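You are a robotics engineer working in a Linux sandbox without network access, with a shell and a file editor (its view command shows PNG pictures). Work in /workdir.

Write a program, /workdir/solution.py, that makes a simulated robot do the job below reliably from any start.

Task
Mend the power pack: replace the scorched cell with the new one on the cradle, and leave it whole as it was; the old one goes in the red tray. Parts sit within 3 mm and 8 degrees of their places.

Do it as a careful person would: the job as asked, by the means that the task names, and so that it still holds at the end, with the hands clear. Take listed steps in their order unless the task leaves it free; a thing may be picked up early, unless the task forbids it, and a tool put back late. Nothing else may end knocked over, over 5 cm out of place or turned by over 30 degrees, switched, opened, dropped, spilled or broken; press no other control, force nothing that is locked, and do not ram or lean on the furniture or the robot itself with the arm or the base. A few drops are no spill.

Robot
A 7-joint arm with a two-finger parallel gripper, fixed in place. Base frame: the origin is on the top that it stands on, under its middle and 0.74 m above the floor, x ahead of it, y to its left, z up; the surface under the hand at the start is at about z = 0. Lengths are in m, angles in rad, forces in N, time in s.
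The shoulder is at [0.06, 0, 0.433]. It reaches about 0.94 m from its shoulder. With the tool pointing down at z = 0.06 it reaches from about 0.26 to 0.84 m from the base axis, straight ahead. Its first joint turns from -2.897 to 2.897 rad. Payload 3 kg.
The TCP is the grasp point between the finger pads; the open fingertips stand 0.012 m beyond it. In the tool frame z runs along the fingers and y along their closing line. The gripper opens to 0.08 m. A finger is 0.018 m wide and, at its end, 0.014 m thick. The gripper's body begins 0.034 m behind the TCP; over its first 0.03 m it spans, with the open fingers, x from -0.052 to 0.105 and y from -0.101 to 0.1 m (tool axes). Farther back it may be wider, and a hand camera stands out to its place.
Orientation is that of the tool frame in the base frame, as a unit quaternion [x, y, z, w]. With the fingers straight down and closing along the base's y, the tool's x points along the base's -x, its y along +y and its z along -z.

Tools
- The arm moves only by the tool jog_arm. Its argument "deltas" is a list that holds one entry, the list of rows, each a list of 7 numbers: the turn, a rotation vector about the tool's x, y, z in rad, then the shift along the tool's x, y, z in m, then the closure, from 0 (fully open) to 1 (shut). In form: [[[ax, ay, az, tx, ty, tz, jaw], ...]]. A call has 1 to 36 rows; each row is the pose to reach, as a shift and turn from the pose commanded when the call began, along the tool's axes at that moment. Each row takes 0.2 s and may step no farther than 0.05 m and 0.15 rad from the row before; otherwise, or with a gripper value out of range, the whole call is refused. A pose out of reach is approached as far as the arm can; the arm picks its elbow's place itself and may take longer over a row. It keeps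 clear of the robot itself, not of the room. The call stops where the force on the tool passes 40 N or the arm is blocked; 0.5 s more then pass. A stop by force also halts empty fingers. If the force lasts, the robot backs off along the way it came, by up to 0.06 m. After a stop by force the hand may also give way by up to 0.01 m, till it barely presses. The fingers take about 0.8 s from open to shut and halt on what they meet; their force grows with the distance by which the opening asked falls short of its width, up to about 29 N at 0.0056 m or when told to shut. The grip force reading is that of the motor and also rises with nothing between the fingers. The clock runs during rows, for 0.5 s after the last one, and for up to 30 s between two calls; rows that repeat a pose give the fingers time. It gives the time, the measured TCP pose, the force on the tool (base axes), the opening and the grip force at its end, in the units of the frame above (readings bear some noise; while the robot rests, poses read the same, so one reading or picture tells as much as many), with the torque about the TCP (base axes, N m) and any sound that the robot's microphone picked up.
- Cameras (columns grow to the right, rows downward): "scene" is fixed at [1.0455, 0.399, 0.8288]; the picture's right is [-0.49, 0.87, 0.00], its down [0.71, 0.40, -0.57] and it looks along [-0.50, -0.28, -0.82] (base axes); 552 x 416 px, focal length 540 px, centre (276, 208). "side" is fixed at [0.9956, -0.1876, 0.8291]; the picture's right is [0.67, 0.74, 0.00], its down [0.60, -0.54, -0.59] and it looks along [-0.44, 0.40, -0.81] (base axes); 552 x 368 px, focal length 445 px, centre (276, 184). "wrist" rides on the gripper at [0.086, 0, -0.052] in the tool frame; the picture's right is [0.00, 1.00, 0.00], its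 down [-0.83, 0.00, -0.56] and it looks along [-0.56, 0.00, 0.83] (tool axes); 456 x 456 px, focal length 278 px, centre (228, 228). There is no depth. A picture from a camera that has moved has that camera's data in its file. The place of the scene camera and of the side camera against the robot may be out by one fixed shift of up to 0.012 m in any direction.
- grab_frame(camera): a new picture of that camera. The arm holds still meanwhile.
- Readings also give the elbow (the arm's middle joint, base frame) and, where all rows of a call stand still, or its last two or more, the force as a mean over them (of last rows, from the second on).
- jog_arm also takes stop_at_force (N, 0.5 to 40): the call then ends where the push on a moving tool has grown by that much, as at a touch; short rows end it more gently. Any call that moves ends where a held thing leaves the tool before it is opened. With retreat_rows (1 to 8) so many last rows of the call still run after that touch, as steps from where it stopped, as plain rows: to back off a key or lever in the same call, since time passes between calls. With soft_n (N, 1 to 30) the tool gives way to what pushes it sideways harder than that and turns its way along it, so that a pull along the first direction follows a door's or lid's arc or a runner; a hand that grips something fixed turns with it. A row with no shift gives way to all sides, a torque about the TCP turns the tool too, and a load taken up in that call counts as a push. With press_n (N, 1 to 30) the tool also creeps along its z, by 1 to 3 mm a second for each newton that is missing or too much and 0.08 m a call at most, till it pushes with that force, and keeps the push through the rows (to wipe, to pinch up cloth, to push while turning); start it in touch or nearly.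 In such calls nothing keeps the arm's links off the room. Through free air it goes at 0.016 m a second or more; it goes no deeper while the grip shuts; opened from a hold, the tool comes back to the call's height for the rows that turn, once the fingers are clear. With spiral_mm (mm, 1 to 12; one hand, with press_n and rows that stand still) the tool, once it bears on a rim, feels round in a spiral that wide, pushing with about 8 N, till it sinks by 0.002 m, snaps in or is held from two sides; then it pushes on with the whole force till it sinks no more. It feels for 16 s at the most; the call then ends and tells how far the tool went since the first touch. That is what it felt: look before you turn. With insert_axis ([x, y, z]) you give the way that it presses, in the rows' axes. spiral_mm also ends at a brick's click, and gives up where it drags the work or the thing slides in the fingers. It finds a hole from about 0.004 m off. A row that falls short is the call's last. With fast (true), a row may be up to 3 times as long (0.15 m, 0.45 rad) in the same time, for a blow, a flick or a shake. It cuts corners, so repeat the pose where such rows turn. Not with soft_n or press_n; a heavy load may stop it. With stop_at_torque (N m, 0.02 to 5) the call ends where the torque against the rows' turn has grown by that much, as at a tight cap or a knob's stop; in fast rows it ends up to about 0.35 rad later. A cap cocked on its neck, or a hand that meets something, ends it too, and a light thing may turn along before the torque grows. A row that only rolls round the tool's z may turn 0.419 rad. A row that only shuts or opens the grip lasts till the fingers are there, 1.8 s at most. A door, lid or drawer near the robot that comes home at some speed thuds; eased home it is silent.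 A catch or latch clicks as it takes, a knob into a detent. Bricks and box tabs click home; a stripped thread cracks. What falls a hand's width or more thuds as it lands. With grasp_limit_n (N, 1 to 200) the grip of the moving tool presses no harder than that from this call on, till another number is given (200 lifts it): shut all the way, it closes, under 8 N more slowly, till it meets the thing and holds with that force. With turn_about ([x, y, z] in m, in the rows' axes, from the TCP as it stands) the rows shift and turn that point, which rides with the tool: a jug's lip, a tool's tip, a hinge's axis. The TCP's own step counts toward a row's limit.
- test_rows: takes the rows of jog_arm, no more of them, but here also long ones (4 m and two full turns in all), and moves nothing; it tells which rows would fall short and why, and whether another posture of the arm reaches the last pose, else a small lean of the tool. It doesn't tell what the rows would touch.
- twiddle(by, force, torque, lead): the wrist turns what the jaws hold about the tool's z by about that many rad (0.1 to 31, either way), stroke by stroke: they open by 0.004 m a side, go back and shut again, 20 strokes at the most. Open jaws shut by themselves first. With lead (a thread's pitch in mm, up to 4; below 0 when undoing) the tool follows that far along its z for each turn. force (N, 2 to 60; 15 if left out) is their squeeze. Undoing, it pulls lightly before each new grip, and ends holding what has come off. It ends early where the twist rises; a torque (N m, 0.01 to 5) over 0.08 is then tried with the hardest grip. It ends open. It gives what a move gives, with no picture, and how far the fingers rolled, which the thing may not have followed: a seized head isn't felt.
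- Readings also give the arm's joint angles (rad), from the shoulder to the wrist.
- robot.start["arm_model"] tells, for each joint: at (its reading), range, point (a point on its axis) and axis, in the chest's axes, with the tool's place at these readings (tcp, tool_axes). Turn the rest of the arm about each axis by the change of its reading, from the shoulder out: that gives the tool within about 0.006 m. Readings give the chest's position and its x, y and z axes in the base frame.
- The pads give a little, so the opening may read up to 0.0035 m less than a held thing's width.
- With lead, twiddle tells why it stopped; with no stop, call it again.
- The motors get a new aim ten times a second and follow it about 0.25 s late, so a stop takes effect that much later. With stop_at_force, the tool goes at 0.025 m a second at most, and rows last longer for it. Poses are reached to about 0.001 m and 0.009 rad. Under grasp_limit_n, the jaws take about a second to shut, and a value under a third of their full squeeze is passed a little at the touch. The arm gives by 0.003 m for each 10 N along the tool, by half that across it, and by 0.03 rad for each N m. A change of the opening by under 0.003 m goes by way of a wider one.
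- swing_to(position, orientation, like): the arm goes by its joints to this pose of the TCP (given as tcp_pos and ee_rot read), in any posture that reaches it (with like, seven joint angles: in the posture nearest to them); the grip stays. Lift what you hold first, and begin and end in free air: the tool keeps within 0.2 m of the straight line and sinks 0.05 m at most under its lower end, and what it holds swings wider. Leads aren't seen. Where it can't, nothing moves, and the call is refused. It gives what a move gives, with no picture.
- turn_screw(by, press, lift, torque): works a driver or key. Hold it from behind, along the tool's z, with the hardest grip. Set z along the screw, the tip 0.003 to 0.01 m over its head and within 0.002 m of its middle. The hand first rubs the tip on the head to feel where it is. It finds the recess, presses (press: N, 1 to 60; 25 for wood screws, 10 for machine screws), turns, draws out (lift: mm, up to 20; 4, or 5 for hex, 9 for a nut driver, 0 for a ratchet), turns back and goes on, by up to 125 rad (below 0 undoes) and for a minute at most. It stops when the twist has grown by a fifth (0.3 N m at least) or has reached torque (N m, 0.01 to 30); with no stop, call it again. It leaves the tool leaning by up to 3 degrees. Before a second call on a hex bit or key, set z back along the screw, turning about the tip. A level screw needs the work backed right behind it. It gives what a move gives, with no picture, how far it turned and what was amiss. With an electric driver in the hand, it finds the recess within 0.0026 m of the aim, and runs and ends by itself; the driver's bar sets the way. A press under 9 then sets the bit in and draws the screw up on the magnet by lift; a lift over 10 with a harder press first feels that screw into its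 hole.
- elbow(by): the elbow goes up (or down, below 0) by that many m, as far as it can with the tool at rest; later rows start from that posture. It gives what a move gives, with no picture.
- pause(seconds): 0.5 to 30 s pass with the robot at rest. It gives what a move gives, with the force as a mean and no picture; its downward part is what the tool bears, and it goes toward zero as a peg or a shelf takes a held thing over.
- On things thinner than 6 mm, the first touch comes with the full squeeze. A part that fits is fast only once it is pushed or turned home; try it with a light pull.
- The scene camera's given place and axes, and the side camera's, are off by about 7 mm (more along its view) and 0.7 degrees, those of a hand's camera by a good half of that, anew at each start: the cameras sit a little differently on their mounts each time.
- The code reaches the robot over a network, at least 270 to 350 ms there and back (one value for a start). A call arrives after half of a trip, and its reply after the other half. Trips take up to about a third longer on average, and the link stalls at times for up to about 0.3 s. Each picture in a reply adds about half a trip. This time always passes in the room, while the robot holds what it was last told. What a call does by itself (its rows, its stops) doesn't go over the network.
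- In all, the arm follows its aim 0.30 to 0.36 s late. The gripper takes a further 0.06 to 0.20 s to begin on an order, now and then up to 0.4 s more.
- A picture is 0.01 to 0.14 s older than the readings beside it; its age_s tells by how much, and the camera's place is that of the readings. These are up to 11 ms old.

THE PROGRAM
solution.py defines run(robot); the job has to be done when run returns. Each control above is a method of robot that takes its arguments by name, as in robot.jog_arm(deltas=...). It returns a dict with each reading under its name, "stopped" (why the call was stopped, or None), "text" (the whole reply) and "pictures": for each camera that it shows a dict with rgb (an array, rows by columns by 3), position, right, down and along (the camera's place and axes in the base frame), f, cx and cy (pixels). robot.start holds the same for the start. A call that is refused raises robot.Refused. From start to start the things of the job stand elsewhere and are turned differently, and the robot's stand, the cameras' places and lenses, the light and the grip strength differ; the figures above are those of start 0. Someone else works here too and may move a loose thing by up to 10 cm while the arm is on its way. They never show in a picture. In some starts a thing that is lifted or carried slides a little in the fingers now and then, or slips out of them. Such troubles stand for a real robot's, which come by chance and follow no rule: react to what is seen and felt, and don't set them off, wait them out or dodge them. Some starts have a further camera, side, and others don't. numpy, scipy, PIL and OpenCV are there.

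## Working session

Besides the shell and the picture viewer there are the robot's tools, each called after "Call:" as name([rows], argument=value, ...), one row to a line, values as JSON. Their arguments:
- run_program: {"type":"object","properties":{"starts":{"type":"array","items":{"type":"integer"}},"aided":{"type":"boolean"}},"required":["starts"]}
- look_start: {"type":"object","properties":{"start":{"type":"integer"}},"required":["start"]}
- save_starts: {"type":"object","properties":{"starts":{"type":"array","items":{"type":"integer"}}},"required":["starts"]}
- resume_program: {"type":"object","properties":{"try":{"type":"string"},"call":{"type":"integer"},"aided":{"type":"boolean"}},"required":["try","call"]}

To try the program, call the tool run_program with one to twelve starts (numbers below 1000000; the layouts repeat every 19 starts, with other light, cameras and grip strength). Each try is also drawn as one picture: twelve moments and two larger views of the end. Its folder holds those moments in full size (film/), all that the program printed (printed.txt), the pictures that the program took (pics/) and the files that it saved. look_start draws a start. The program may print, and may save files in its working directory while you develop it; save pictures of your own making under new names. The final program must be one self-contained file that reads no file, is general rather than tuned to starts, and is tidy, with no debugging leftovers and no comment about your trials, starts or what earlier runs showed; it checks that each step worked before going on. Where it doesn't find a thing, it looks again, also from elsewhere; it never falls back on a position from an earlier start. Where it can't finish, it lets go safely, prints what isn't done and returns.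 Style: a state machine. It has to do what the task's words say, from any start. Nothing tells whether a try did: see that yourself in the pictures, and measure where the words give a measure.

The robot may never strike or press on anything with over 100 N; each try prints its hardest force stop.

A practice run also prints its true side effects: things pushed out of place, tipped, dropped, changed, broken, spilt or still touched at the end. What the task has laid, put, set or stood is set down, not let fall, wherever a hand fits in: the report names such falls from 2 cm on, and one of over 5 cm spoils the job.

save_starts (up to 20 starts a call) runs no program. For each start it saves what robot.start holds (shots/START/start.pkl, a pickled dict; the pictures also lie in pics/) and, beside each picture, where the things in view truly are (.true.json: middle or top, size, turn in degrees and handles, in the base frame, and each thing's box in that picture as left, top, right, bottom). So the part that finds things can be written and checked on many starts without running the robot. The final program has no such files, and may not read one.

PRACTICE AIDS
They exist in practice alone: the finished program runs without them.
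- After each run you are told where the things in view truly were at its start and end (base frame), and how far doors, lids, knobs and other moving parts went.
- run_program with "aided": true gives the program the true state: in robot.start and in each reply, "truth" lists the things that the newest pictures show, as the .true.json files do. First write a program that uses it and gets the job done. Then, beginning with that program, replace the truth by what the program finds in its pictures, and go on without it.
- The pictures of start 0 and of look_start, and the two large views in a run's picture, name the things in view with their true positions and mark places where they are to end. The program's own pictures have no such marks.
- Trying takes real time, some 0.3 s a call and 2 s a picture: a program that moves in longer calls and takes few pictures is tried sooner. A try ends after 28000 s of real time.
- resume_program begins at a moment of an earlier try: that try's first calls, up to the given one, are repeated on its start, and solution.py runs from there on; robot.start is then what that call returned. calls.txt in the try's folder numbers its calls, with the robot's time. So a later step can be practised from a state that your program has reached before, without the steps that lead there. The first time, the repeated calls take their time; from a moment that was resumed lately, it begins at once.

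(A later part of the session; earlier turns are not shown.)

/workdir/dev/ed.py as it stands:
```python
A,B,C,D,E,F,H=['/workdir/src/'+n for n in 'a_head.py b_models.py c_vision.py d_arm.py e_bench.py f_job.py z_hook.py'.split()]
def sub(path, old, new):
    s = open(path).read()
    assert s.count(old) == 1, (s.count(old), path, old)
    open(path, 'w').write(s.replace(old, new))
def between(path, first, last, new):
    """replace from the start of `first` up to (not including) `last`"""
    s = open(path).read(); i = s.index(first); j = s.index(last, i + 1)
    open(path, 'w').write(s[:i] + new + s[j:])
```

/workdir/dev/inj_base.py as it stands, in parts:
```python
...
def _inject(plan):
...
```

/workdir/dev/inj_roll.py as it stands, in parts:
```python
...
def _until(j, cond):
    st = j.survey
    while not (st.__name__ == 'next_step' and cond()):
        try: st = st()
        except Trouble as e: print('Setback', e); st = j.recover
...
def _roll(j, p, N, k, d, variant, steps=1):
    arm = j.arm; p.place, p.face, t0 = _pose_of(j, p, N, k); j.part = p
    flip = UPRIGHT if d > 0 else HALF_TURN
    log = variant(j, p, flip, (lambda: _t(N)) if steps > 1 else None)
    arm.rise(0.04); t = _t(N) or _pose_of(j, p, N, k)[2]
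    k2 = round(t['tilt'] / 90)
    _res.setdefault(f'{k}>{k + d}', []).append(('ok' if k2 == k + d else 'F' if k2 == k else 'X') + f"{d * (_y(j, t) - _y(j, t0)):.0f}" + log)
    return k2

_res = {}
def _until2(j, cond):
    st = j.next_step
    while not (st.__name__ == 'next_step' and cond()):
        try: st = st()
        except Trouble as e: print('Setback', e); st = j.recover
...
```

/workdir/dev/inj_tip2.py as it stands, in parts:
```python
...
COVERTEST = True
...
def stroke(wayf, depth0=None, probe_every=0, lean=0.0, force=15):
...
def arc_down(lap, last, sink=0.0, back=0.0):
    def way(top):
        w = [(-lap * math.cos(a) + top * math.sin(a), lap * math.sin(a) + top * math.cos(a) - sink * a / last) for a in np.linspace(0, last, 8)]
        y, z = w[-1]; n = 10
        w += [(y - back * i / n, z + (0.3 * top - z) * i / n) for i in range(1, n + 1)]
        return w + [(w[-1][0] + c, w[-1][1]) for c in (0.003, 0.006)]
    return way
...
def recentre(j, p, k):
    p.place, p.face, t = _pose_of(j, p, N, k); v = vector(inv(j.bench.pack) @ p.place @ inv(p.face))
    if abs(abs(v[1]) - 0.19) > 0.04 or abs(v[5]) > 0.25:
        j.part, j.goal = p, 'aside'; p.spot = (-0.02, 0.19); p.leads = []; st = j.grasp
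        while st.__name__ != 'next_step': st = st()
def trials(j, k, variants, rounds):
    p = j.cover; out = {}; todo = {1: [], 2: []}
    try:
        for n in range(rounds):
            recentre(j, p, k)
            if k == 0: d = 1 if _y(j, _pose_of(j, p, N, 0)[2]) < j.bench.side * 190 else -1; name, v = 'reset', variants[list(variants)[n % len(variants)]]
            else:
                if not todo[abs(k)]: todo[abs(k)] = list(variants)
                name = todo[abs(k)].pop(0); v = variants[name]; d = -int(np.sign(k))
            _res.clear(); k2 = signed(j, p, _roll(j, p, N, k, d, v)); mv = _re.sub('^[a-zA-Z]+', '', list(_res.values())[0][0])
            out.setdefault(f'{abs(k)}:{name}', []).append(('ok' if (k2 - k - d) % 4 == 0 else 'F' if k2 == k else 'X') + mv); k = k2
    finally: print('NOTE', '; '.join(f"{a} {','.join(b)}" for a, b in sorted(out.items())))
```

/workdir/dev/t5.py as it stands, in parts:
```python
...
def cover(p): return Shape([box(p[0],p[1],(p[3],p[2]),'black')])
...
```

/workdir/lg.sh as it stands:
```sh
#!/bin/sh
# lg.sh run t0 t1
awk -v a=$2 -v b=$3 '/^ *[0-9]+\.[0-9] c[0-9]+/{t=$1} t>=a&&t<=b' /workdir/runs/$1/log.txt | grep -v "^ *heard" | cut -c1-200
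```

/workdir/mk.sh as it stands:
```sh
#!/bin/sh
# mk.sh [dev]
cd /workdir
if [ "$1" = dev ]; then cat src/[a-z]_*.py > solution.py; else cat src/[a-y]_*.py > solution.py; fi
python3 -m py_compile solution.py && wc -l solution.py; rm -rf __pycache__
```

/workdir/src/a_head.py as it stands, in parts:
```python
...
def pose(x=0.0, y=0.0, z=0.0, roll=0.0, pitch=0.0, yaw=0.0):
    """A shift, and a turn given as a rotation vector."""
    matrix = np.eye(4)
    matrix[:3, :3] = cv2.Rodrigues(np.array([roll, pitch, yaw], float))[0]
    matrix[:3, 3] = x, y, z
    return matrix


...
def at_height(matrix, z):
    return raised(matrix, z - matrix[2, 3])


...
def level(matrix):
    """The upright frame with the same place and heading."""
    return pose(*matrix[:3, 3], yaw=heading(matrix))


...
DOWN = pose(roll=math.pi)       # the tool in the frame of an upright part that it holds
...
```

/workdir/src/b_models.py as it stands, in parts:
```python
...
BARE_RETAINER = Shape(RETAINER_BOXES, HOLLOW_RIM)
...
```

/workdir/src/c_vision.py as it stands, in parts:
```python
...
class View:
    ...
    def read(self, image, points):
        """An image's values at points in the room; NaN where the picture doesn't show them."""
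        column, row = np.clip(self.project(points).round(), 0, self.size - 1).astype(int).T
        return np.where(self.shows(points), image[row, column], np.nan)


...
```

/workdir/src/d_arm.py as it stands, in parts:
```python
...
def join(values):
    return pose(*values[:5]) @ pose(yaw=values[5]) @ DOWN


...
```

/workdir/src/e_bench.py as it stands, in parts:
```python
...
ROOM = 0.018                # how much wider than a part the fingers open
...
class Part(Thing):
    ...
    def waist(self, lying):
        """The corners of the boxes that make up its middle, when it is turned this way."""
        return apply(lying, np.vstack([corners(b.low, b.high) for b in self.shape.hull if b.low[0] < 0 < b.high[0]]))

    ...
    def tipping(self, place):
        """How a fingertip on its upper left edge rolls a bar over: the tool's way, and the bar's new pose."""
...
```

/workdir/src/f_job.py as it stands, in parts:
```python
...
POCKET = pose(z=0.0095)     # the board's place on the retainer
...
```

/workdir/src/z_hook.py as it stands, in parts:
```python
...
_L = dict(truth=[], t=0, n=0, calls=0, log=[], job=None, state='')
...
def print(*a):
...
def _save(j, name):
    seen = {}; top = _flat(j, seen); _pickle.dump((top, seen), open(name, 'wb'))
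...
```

Call:
run_program(starts=[129,128], aided=true)

```text
start 129: the program ran to its end; ended at 678 s after 383 calls; force stops 0; side effects: none; picture: runs/053_start129/film.png
truly, at the start (base frame, m): cell middle [0.233, 0.142, 0.009], turned -29.0 degrees; battery cover middle [0.47, 0.166, 0.032], turned -135.0 degrees; scrap top [0.679, 0.375, 0.004], turned -135.0 degrees; leaflet middle [0.587, -0.075, 0.133], turned -147.0 degrees; tape measure middle [0.467, -0.368, 0.033], turned -160.0 degrees; cradle middle [0.262, -0.021, 0.008], turned -135.0 degrees
truly, at the end (base frame, m): cell middle [0.233, 0.142, 0.009], turned -29.0 degrees; cell retainer middle [0.47, 0.166, 0.033], turned -135.0 degrees; protection board middle [0.47, 0.166, 0.041], turned -135.0 degrees; steel clip middle [0.395, 0.091, 0.027], turned -135.0 degrees; battery cover middle [0.345, 0.326, 0.017], turned -127.0 degrees; scrap top [0.679, 0.375, 0.004], turned -135.0 degrees; red tray middle [0.679, 0.375, 0.011], turned -135.0 degrees; cradle middle [0.262, -0.021, 0.008], turned -135.0 degrees
85 cover lies (-14.8 -59.3 17.0 | 0 0 0) tilt 0
677 NOTE 0:reset ok13,ok12,ok15,ok20,ok13,ok14,ok21,ok19,ok12,ok16; 1:a F-2,ok6,ok11,ok8; 1:b ok14,ok18,F4,ok17; 1:c ok13,ok14,ok13,ok13
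END t 677.0 calls 383 pics 147 setbacks 0 1x he part left finger; 1x he cover lay too close to somethin

start 128: the program ran to its end; ended at 592 s after 327 calls; force stops 0; side effects: none; picture: runs/053_start128/film.png
truly, at the start (base frame, m): cell middle [0.279, 0.386, 0.009], turned 97.0 degrees; battery cover middle [0.165, 0.5, 0.032], turned -90.0 degrees; scrap top [0.165, 0.795, 0.004], turned -90.0 degrees; cradle middle [0.15, 0.22, 0.008], turned -90.0 degrees
truly, at the end (base frame, m): cell middle [0.165, 0.607, 0.024], turned -90.0 degrees; cell middle [0.279, 0.386, 0.009], turned 97.0 degrees; cell middle [0.165, 0.465, 0.024], turned -90.0 degrees; cell retainer middle [0.165, 0.5, 0.033], turned -90.0 degrees; protection board middle [0.165, 0.5, 0.041], turned -90.0 degrees; steel clip middle [0.165, 0.607, 0.027], turned -90.0 degrees; steel clip middle [0.165, 0.394, 0.027], turned -90.0 degrees; battery cover middle [-0.036, 0.516, 0.02], turned -98.0 degrees; scorched cell middle [0.165, 0.536, 0.024], turned -90.0 degrees; scrap top [0.165, 0.795, 0.004], turned -90.0 degrees; cradle middle [0.15, 0.22, 0.008], turned -90.0 degrees; red tray middle [0.165, 0.795, 0.011], turned -90.0 degrees
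591 NOTE 0:reset ok14,ok15,ok21,ok13,ok16,ok19,F3,ok20,ok13,ok15,ok18,ok14; 1:a ok11,ok10,ok11,ok10; 1:b ok18,ok18,ok18; 1:c ok11,ok13,ok14
END t 591.0 calls 327 pics 134 setbacks 0
```

```bash
cd /workdir; cat >> dev/inj_tip2.py <<'EOF'
def cycle(j, p, variants, rounds, most=4):
    out = {}; todo = {}; k, d, fails = 0, 1, 0
    try:
        for n in range(rounds):
            if p is j.cover: recentre(j, p, k)
            d = 1 if k <= 0 else -1 if k >= 2 else d
            key = f'{k}>{k + d}'
            if not todo.get(key): todo[key] = list(variants)
            name = todo[key].pop(0)
            _res.clear(); k2 = _roll(j, p, N, k, d, variants[name]); mv = _re.sub('^[a-zA-Z]+', '', list(_res.values())[0][0])
            out.setdefault(f'{key}:{name}', []).append(('ok' if k2 == k + d else 'F' if k2 == k else 'X') + mv); k = k2
    finally: print('NOTE', '; '.join(f"{a} {','.join(b)}" for a, b in sorted(out.items())))
def prepare_retainer(j):
    _until(j, lambda: all(c.at == 'aside' for c in getattr(j, 'clips', [j])))
    j.board.place = j.retainer.place @ POCKET; j.board.at = None; j.retainer.shape = BARE_RETAINER
    j.retainer.spot = (-0.01, 0.125)
    _until2(j, lambda: j.retainer.at == 'aside')
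EOF
cat > dev/inject.py <<'EOF'
exec(open('/workdir/dev/inj_tip2.py').read(), globals())
if _START % 2 == 0: COVERTEST, N = False, 'cell retainer'
def _main(j, r):
    if COVERTEST:
        _until(j, lambda: j.cover.at == 'aside')
        cycle(j, j.cover, dict(c=stroke(arc_down(0.005, 0.5, 0.001, -0.004)), d=stroke(arc_down(0.005, 0.55, 0.001, -0.008))), 28)
    else:
        prepare_retainer(j); _save(j, 'job.pkl'); print('NOTE saved', _L['t'])
        cycle(j, j.retainer, dict(p=stroke(present), c=stroke(arc_down(0.004, 0.6, 0.001, -0.004)), e=stroke(arc_down(0.003, 0.7, 0.001, -0.002))), 30)
EOF
```

```text
(no output)
```

Call:
run_program(starts=[131,128], aided=true)

```text
start 131: the program ran to its end; ended at 135 s after 75 calls; force stops 0; side effects: none; picture: runs/054_start131/film.png
truly, at the start (base frame, m): cell middle [0.402, -0.011, 0.009], turned 39.0 degrees; battery cover middle [0.47, 0.166, 0.032], turned -135.0 degrees; scrap top [0.679, 0.375, 0.004], turned -135.0 degrees; leaflet middle [0.614, -0.108, 0.133], turned -119.0 degrees; cradle middle [0.262, -0.021, 0.008], turned -135.0 degrees; tape measure middle [0.467, -0.367, 0.033], turned -160.0 degrees
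truly, at the end (base frame, m): 
135 NOTE 0>1:c ok15; 1>2:c ok12; 2>1:c F50; 2>1:d ok38
e "<string>", line 64, in cycle
  File "<string>", line 47, in recentre
  File "solution.py", line 1707, in g
    sr = self.searches; r = f(self)
                            ~^^^^^^
  File "solution.py", line 1421, in grasp
    raise Trouble(f'the fingers did not close on the {part.name}')
<run_path>.Trouble: the fingers did not close on the cover

END t 134.7 calls 75 pics 25 setbacks 0

start 128: the program ran to its end; ended at 580 s after 338 calls; force stops 0; side effects: none; picture: runs/054_start128/film.png
truly, at the start (base frame, m): cell middle [0.279, 0.386, 0.009], turned 97.0 degrees; battery cover middle [0.165, 0.5, 0.032], turned -90.0 degrees; scrap top [0.165, 0.795, 0.004], turned -90.0 degrees; cradle middle [0.15, 0.22, 0.008], turned -90.0 degrees
truly, at the end (base frame, m): cell middle [0.165, 0.607, 0.024], turned -90.0 degrees; cell middle [0.279, 0.386, 0.009], turned 97.0 degrees; cell middle [0.165, 0.465, 0.024], turned -90.0 degrees; cell middle [0.165, 0.394, 0.024], turned -90.0 degrees; cell retainer middle [0.104, 0.514, 0.006], turned -87.0 degrees; protection board middle [-0.035, 0.721, 0.005], turned -90.0 degrees; steel clip middle [-0.035, 0.55, 0.011], turned -90.0 degrees; steel clip middle [-0.035, 0.44, 0.011], turned -89.0 degrees; battery cover middle [-0.115, 0.52, 0.017], turned -90.0 degrees; scorched cell middle [0.165, 0.536, 0.024], turned -90.0 degrees; scrap top [0.165, 0.795, 0.004], turned -90.0 degrees; red tray middle [0.165, 0.795, 0.011], turned -90.0 degrees; cradle middle [0.15, 0.22, 0.008], turned -90.0 degrees; leaflet middle [0.467, 0.552, 0.133], turned -98.0 degrees
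176 NOTE saved 176.1
580 NOTE 0>1:c F9s,F9s,F1s,F0s,F0s,F0s,F0s,F0s,F0s; 0>1:e ok13,F-1,F0s,F0s,F0s,F0s,F0s,F0s; 0>1:p F26,F25,F12s,F-0s,F0s,F0s,F0s,F0s,F0s; 1>0:p ok11; 1>2:p ok0s; 2>1:c ok15; 2>1:p F8s
END t 579.6 calls 338 pics 84 setbacks 0
```

```bash
cd /workdir/dev; cat > p8.py <<'EOF'
from ed import *
between(E, "    def tipping(self, place):", "class Bench:", '''    def tipping(self, place):
        """How a fingertip on its upper left edge rolls a bar over: the tool's way, and the bar's new pose.

        The cover on its side is pressed down after a short arc, so that its foot skids back under it.
        """
        frame = at_height(level(place), 0)
        _, edge, top = self.waist(inv(frame) @ place).max(0)
        lap, sweep = (0.005, 0.5) if self.name == 'cover' and place[2, 2] > -0.5 else (0.003 + top / 8, 1.3)
        way = [(edge - lap + (top + 0.001) * math.sin(angle), top * math.cos(angle) + 0.002 * math.sin(angle))
               for angle in np.linspace(0, sweep, 3 + round(10 * sweep))]
        end, low = way[-1][0] + 0.004, 0.27 * top + 0.002
        way += list(np.linspace(way[-1], (end, low), 2 + round(abs(way[-1][1] - low) / 0.0025))[1:])
        way += [(end + clear, low) for clear in (0.003, 0.007, 0.012)]
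        return ([frame @ pose(0, y - self.kind.width / 2 - ROOM / 2, z + 0.012) @ DOWN for y, z in way],
                frame @ pose(0, end - top, roll=-math.pi / 2) @ inv(frame @ pose(0, edge)) @ place)


''')
EOF
python3 p8.py; cd ..; ./mk.sh dev; cat > dev/inject.py <<'EOF'
exec(open('/workdir/dev/inj_base.py').read(), globals())
_k = _START % 6
_inject([('cover', 'aside', (0.0, 0.01, -0.01, 0.02, 0.0, 0.0)[_k], (0.012, 0.018, 0.025, 0.035, 0.045, -0.008)[_k], 0.075, 0, 0, (0.0, -0.05, 0.05, 0.0, 0.0, 0.0)[_k])])
EOF
./lg.sh 050_start131 50 330 | grep -E "^ *[0-9]+\.[0-9] c|Setback|held|touch|STOP" | awk '{printf "%s; ", substr($0,1,70)}' | tr -s ' ' | cut -c1-2200
```

```text
1769 solution.py
 53.0 c23 lift cover aside; Setback: the part left the fingers.; 67.2 c32 recover cover aside; 68.6 c33 search cover aside; 79.9 c39 identify cover aside; 95.6 c46 locate cover aside; 103.6 c48 grasp cover aside; touch 6 at -0.3 0.7 16.3 from goal; Setback: the fingers met something over the cover.; 109.1 c50 recover cover aside; 112.4 c52 identify cover aside; 141.7 c65 locate cover aside; 149.7 c67 grasp cover aside; held 71.7 -0.0 -12.0 3141.6 0.0 -1.1 w 0.0392; 157.8 c70 lift cover aside; 160.8 c73 carry cover aside; 167.8 c75 set_down cover aside; touch 3 at -0.2 -0.1 13.0 from goal; 174.9 c80 locate clip aside; 178.4 c82 grasp clip aside; held -0.3 -0.0 -8.0 0.0 -0.8 0.0 w 0.0281; 185.8 c85 lift clip aside; 188.8 c88 carry clip aside; 192.9 c89 set_down clip aside; touch 3 at 0.2 0.3 13.0 from goal; 199.7 c94 locate clip aside; 203.2 c96 grasp clip aside; held -0.1 -0.0 -7.7 0.0 1.1 -0.0 w 0.0282; 210.6 c99 lift clip aside; 213.6 c102 carry clip aside; 217.6 c103 set_down clip aside; touch 3 at -0.2 -0.7 13.2 from goal; 224.6 c108 locate retainer aside; 227.7 c110 grasp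 retainer aside; held 0.7 -0.0 -8.1 0.0 1.8 -0.0 w 0.0234; 234.9 c113 lift retainer aside; 236.3 c115 carry retainer aside; STOP call 116 t 239.5: stopped in row 10: the held thing left th; Setback: the part left the fingers.; 239.5 c116 recover retainer aside; 240.9 c117 search retainer aside; 252.4 c123 identify retainer aside; 268.2 c130 identify board aside; 287.3 c137 search board aside; 304.9 c144 identify board aside; 320.9 c151 locate retainer aside; 328.4 c153 grasp retainer aside; held -17.9 -0.0 -8.1 -3141.6 0.0 -7.0 w 0.0232; 
```

Call:
run_program(starts=[126,129,130,131,132,133], aided=true)

```text
start 126: the program ran to its end; ended at 541 s after 291 calls; force stops 0; side effects: none; picture: runs/055_start126/film.png
truly, at the start (base frame, m): cell middle [0.461, 0.341, 0.009], turned -66.0 degrees; battery cover middle [0.47, 0.166, 0.032], turned -135.0 degrees; scrap top [0.679, 0.375, 0.004], turned -135.0 degrees; leaflet middle [0.628, -0.046, 0.133], turned -136.0 degrees; cradle middle [0.262, -0.021, 0.008], turned -135.0 degrees; tape measure middle [0.467, -0.368, 0.033], turned -160.0 degrees
truly, at the end (base frame, m): cell middle [0.496, 0.191, 0.024], turned -135.0 degrees; battery cover middle [0.47, 0.166, 0.032], turned -135.0 degrees; scorched cell middle [0.684, 0.377, 0.013], turned -149.0 degrees; scrap top [0.679, 0.375, 0.004], turned -135.0 degrees; cradle middle [0.262, -0.021, 0.008], turned -135.0 degrees; leaflet middle [0.628, -0.046, 0.133], turned -136.0 degrees; red tray middle [0.679, 0.375, 0.011], turned -135.0 degrees
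57 NOTE inject ('cover', 'aside', 0.0, 0.012, 0.075, 0, 0, 0.0)
97 cover lies (-0.4 -79.4 17.0 | 0 0 -51) tilt 180
541 The pack is mended.
END t 540.7 calls 288 pics 72 setbacks 3 1x part left fingers; 2x cover had fallen over

start 129: the program ran to its end; ended at 581 s after 326 calls; force stops 0; side effects: none; picture: runs/055_start129/film.png
truly, at the start (base frame, m): cell middle [0.233, 0.142, 0.009], turned -29.0 degrees; battery cover middle [0.47, 0.166, 0.032], turned -135.0 degrees; scrap top [0.679, 0.375, 0.004], turned -135.0 degrees; leaflet middle [0.587, -0.075, 0.133], turned -147.0 degrees; tape measure middle [0.467, -0.368, 0.033], turned -160.0 degrees; cradle middle [0.262, -0.021, 0.008], turned -135.0 degrees
truly, at the end (base frame, m): cell middle [0.496, 0.191, 0.024], turned -136.0 degrees; battery cover middle [0.47, 0.166, 0.032], turned -135.0 degrees; scorched cell middle [0.686, 0.373, 0.013], turned -149.0 degrees; scrap top [0.679, 0.375, 0.004], turned -135.0 degrees; cradle middle [0.262, -0.021, 0.008], turned -135.0 degrees; leaflet middle [0.587, -0.075, 0.133], turned -147.0 degrees; red tray middle [0.679, 0.375, 0.011], turned -135.0 degrees
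53 NOTE inject ('cover', 'aside', 0.02, 0.035, 0.075, 0, 0, 0.0)
93 cover lies (9.6 -142.4 17.0 | 0 0 123) tilt 180
581 The pack is mended.
END t 580.7 calls 324 pics 78 setbacks 5 1x part left fingers; 2x cover had fallen over; 1x new cell needs a better grip; 1x new cell did not go in

start 130: the program ran to its end; ended at 616 s after 319 calls; force stops 0; side effects: none; picture: runs/055_start130/film.png
truly, at the start (base frame, m): cell middle [0.149, 0.494, 0.009], turned -71.0 degrees; battery cover middle [0.258, 0.378, 0.032], turned -135.0 degrees; scrap top [0.467, 0.587, 0.004], turned -135.0 degrees; leaflet middle [0.351, 0.16, 0.133], turned -122.0 degrees; red tray middle [0.467, 0.587, 0.011], turned -135.0 degrees
truly, at the end (base frame, m): cell middle [0.283, 0.403, 0.024], turned -135.0 degrees; battery cover middle [0.258, 0.378, 0.032], turned -135.0 degrees; scorched cell middle [0.471, 0.595, 0.013], turned -125.0 degrees; scrap top [0.467, 0.587, 0.004], turned -135.0 degrees; leaflet middle [0.351, 0.16, 0.133], turned -122.0 degrees; cradle middle [0.05, 0.191, 0.008], turned -135.0 degrees; red tray middle [0.467, 0.587, 0.011], turned -135.0 degrees
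56 NOTE inject ('cover', 'aside', 0.0, 0.045, 0.075, 0, 0, 0.0)
97 cover lies (6.1 -109.2 17.0 | 0 0 35) tilt 180
314 new cell lies (17.4 -175.7 9.0 | 0 0 1082) tilt 160
616 The pack is mended.
END t 615.6 calls 313 pics 88 setbacks 4 1x part left fingers; 2x cover had fallen over; 1x cover needs a better grip

start 131: the program ran to its end; ended at 575 s after 301 calls; force stops 0; side effects: none; picture: runs/055_start131/film.png
truly, at the start (base frame, m): cell middle [0.402, -0.011, 0.009], turned 39.0 degrees; battery cover middle [0.47, 0.166, 0.032], turned -135.0 degrees; scrap top [0.679, 0.375, 0.004], turned -135.0 degrees; leaflet middle [0.614, -0.108, 0.133], turned -119.0 degrees; cradle middle [0.262, -0.021, 0.008], turned -135.0 degrees; tape measure middle [0.467, -0.367, 0.033], turned -160.0 degrees
truly, at the end (base frame, m): cell middle [0.495, 0.191, 0.024], turned -135.0 degrees; battery cover middle [0.47, 0.166, 0.032], turned -135.0 degrees; scorched cell middle [0.685, 0.375, 0.013], turned -149.0 degrees; scrap top [0.679, 0.375, 0.004], turned -135.0 degrees; cradle middle [0.262, -0.021, 0.008], turned -135.0 degrees; leaflet middle [0.614, -0.108, 0.133], turned -119.0 degrees; red tray middle [0.679, 0.375, 0.011], turned -135.0 degrees
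54 NOTE inject ('cover', 'aside', 0.0, -0.008, 0.075, 0, 0, 0.0)
94 cover lies (-0.5 -1.9 33.0 | 0 0 -1) tilt 0
222 retainer lies (-0.5 -1.9 33.0 | 0 0 -1) tilt 0
538 cover lies (-38.2 -289.7 17.0 | 0 0 -88) tilt 0
575 The pack is mended.
END t 575.1 calls 301 pics 83 setbacks 3 1x part left fingers; 1x retainer is not in fingers; 1x new cell needs a better grip

start 132: the program ran to its end; ended at 920 s after 392 calls; force stops 0; side effects: none; picture: runs/055_start132/film.png
truly, at the start (base frame, m): cell middle [0.331, 0.295, 0.009], turned 42.0 degrees; battery cover middle [0.435, 0.272, 0.032], turned -135.0 degrees; scrap top [0.644, 0.481, 0.004], turned -135.0 degrees; leaflet middle [0.709, 0.143, 0.133], turned -140.0 degrees; cradle middle [0.226, 0.085, 0.008], turned -135.0 degrees
truly, at the end (base frame, m): cell middle [0.331, 0.295, 0.009], turned 42.0 degrees; battery cover middle [0.426, 0.281, 0.04], turned -135.0 degrees; scrap top [0.644, 0.481, 0.004], turned -135.0 degrees; cradle middle [0.226, 0.085, 0.008], turned -135.0 degrees; leaflet middle [0.709, 0.143, 0.133], turned -140.0 degrees; red tray middle [0.644, 0.481, 0.011], turned -135.0 degrees
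54 NOTE inject ('cover', 'aside', 0.0, 0.012, 0.075, 0, 0, 0.0)
94 cover lies (-1.1 -17.7 42.0 | 0 0 1) tilt 46
Not done
END t 919.5 calls 334 pics 110 setbacks 25 1x part left fingers; 24x fingers met something over cover

start 133: the program ran to its end; ended at 500 s after 263 calls; force stops 0; side effects: none; picture: runs/055_start133/film.png
truly, at the start (base frame, m): cell middle [0.318, -0.06, 0.009], turned 108.0 degrees; battery cover middle [0.5, 0.135, 0.032], turned 180.0 degrees; scrap top [0.795, 0.135, 0.004], turned 180.0 degrees; cradle middle [0.22, 0.15, 0.008], turned 180.0 degrees
truly, at the end (base frame, m): cell middle [0.535, 0.136, 0.024], turned -180.0 degrees; battery cover middle [0.5, 0.135, 0.032], turned -180.0 degrees; scorched cell middle [0.804, 0.133, 0.013], turned -170.0 degrees; scrap top [0.795, 0.135, 0.004], turned -180.0 degrees; cradle middle [0.22, 0.15, 0.008], turned 180.0 degrees; leaflet middle [0.583, -0.181, 0.133], turned 174.0 degrees; red tray middle [0.795, 0.135, 0.011], turned -180.0 degrees
54 NOTE inject ('cover', 'aside', 0.01, 0.018, 0.075, 0, 0, -0.05)
96 cover lies (7.5 -102.0 17.0 | 0 0 70) tilt 180
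500 The pack is mended.
END t 499.6 calls 260 pics 69 setbacks 3 1x part left fingers; 2x cover had fallen over
```

```bash
cd /workdir; ls; cat mk.sh; cat lg.sh; wc -l src/*; cat dev/inject.py
```

```text
dev
lg.sh
mk.sh
pics
runs
shots
solution.py
src
start0
#!/bin/sh
# mk.sh [dev]
cd /workdir
if [ "$1" = dev ]; then cat src/[a-z]_*.py > solution.py; else cat src/[a-y]_*.py > solution.py; fi
python3 -m py_compile solution.py && wc -l solution.py; rm -rf __pycache__
#!/bin/sh
# lg.sh run t0 t1
awk -v a=$2 -v b=$3 '/^ *[0-9]+\.[0-9] c[0-9]+/{t=$1} t>=a&&t<=b' /workdir/runs/$1/log.txt | grep -v "^ *heard" | cut -c1-200
   94 src/a_head.py
  153 src/b_models.py
  257 src/c_vision.py
  207 src/d_arm.py
  237 src/e_bench.py
  694 src/f_job.py
  127 src/z_hook.py
 1769 total
exec(open('/workdir/dev/inj_base.py').read(), globals())
_k = _START % 6
_inject([('cover', 'aside', (0.0, 0.01, -0.01, 0.02, 0.0, 0.0)[_k], (0.012, 0.018, 0.025, 0.035, 0.045, -0.008)[_k], 0.075, 0, 0, (0.0, -0.05, 0.05, 0.0, 0.0, 0.0)[_k])])
```

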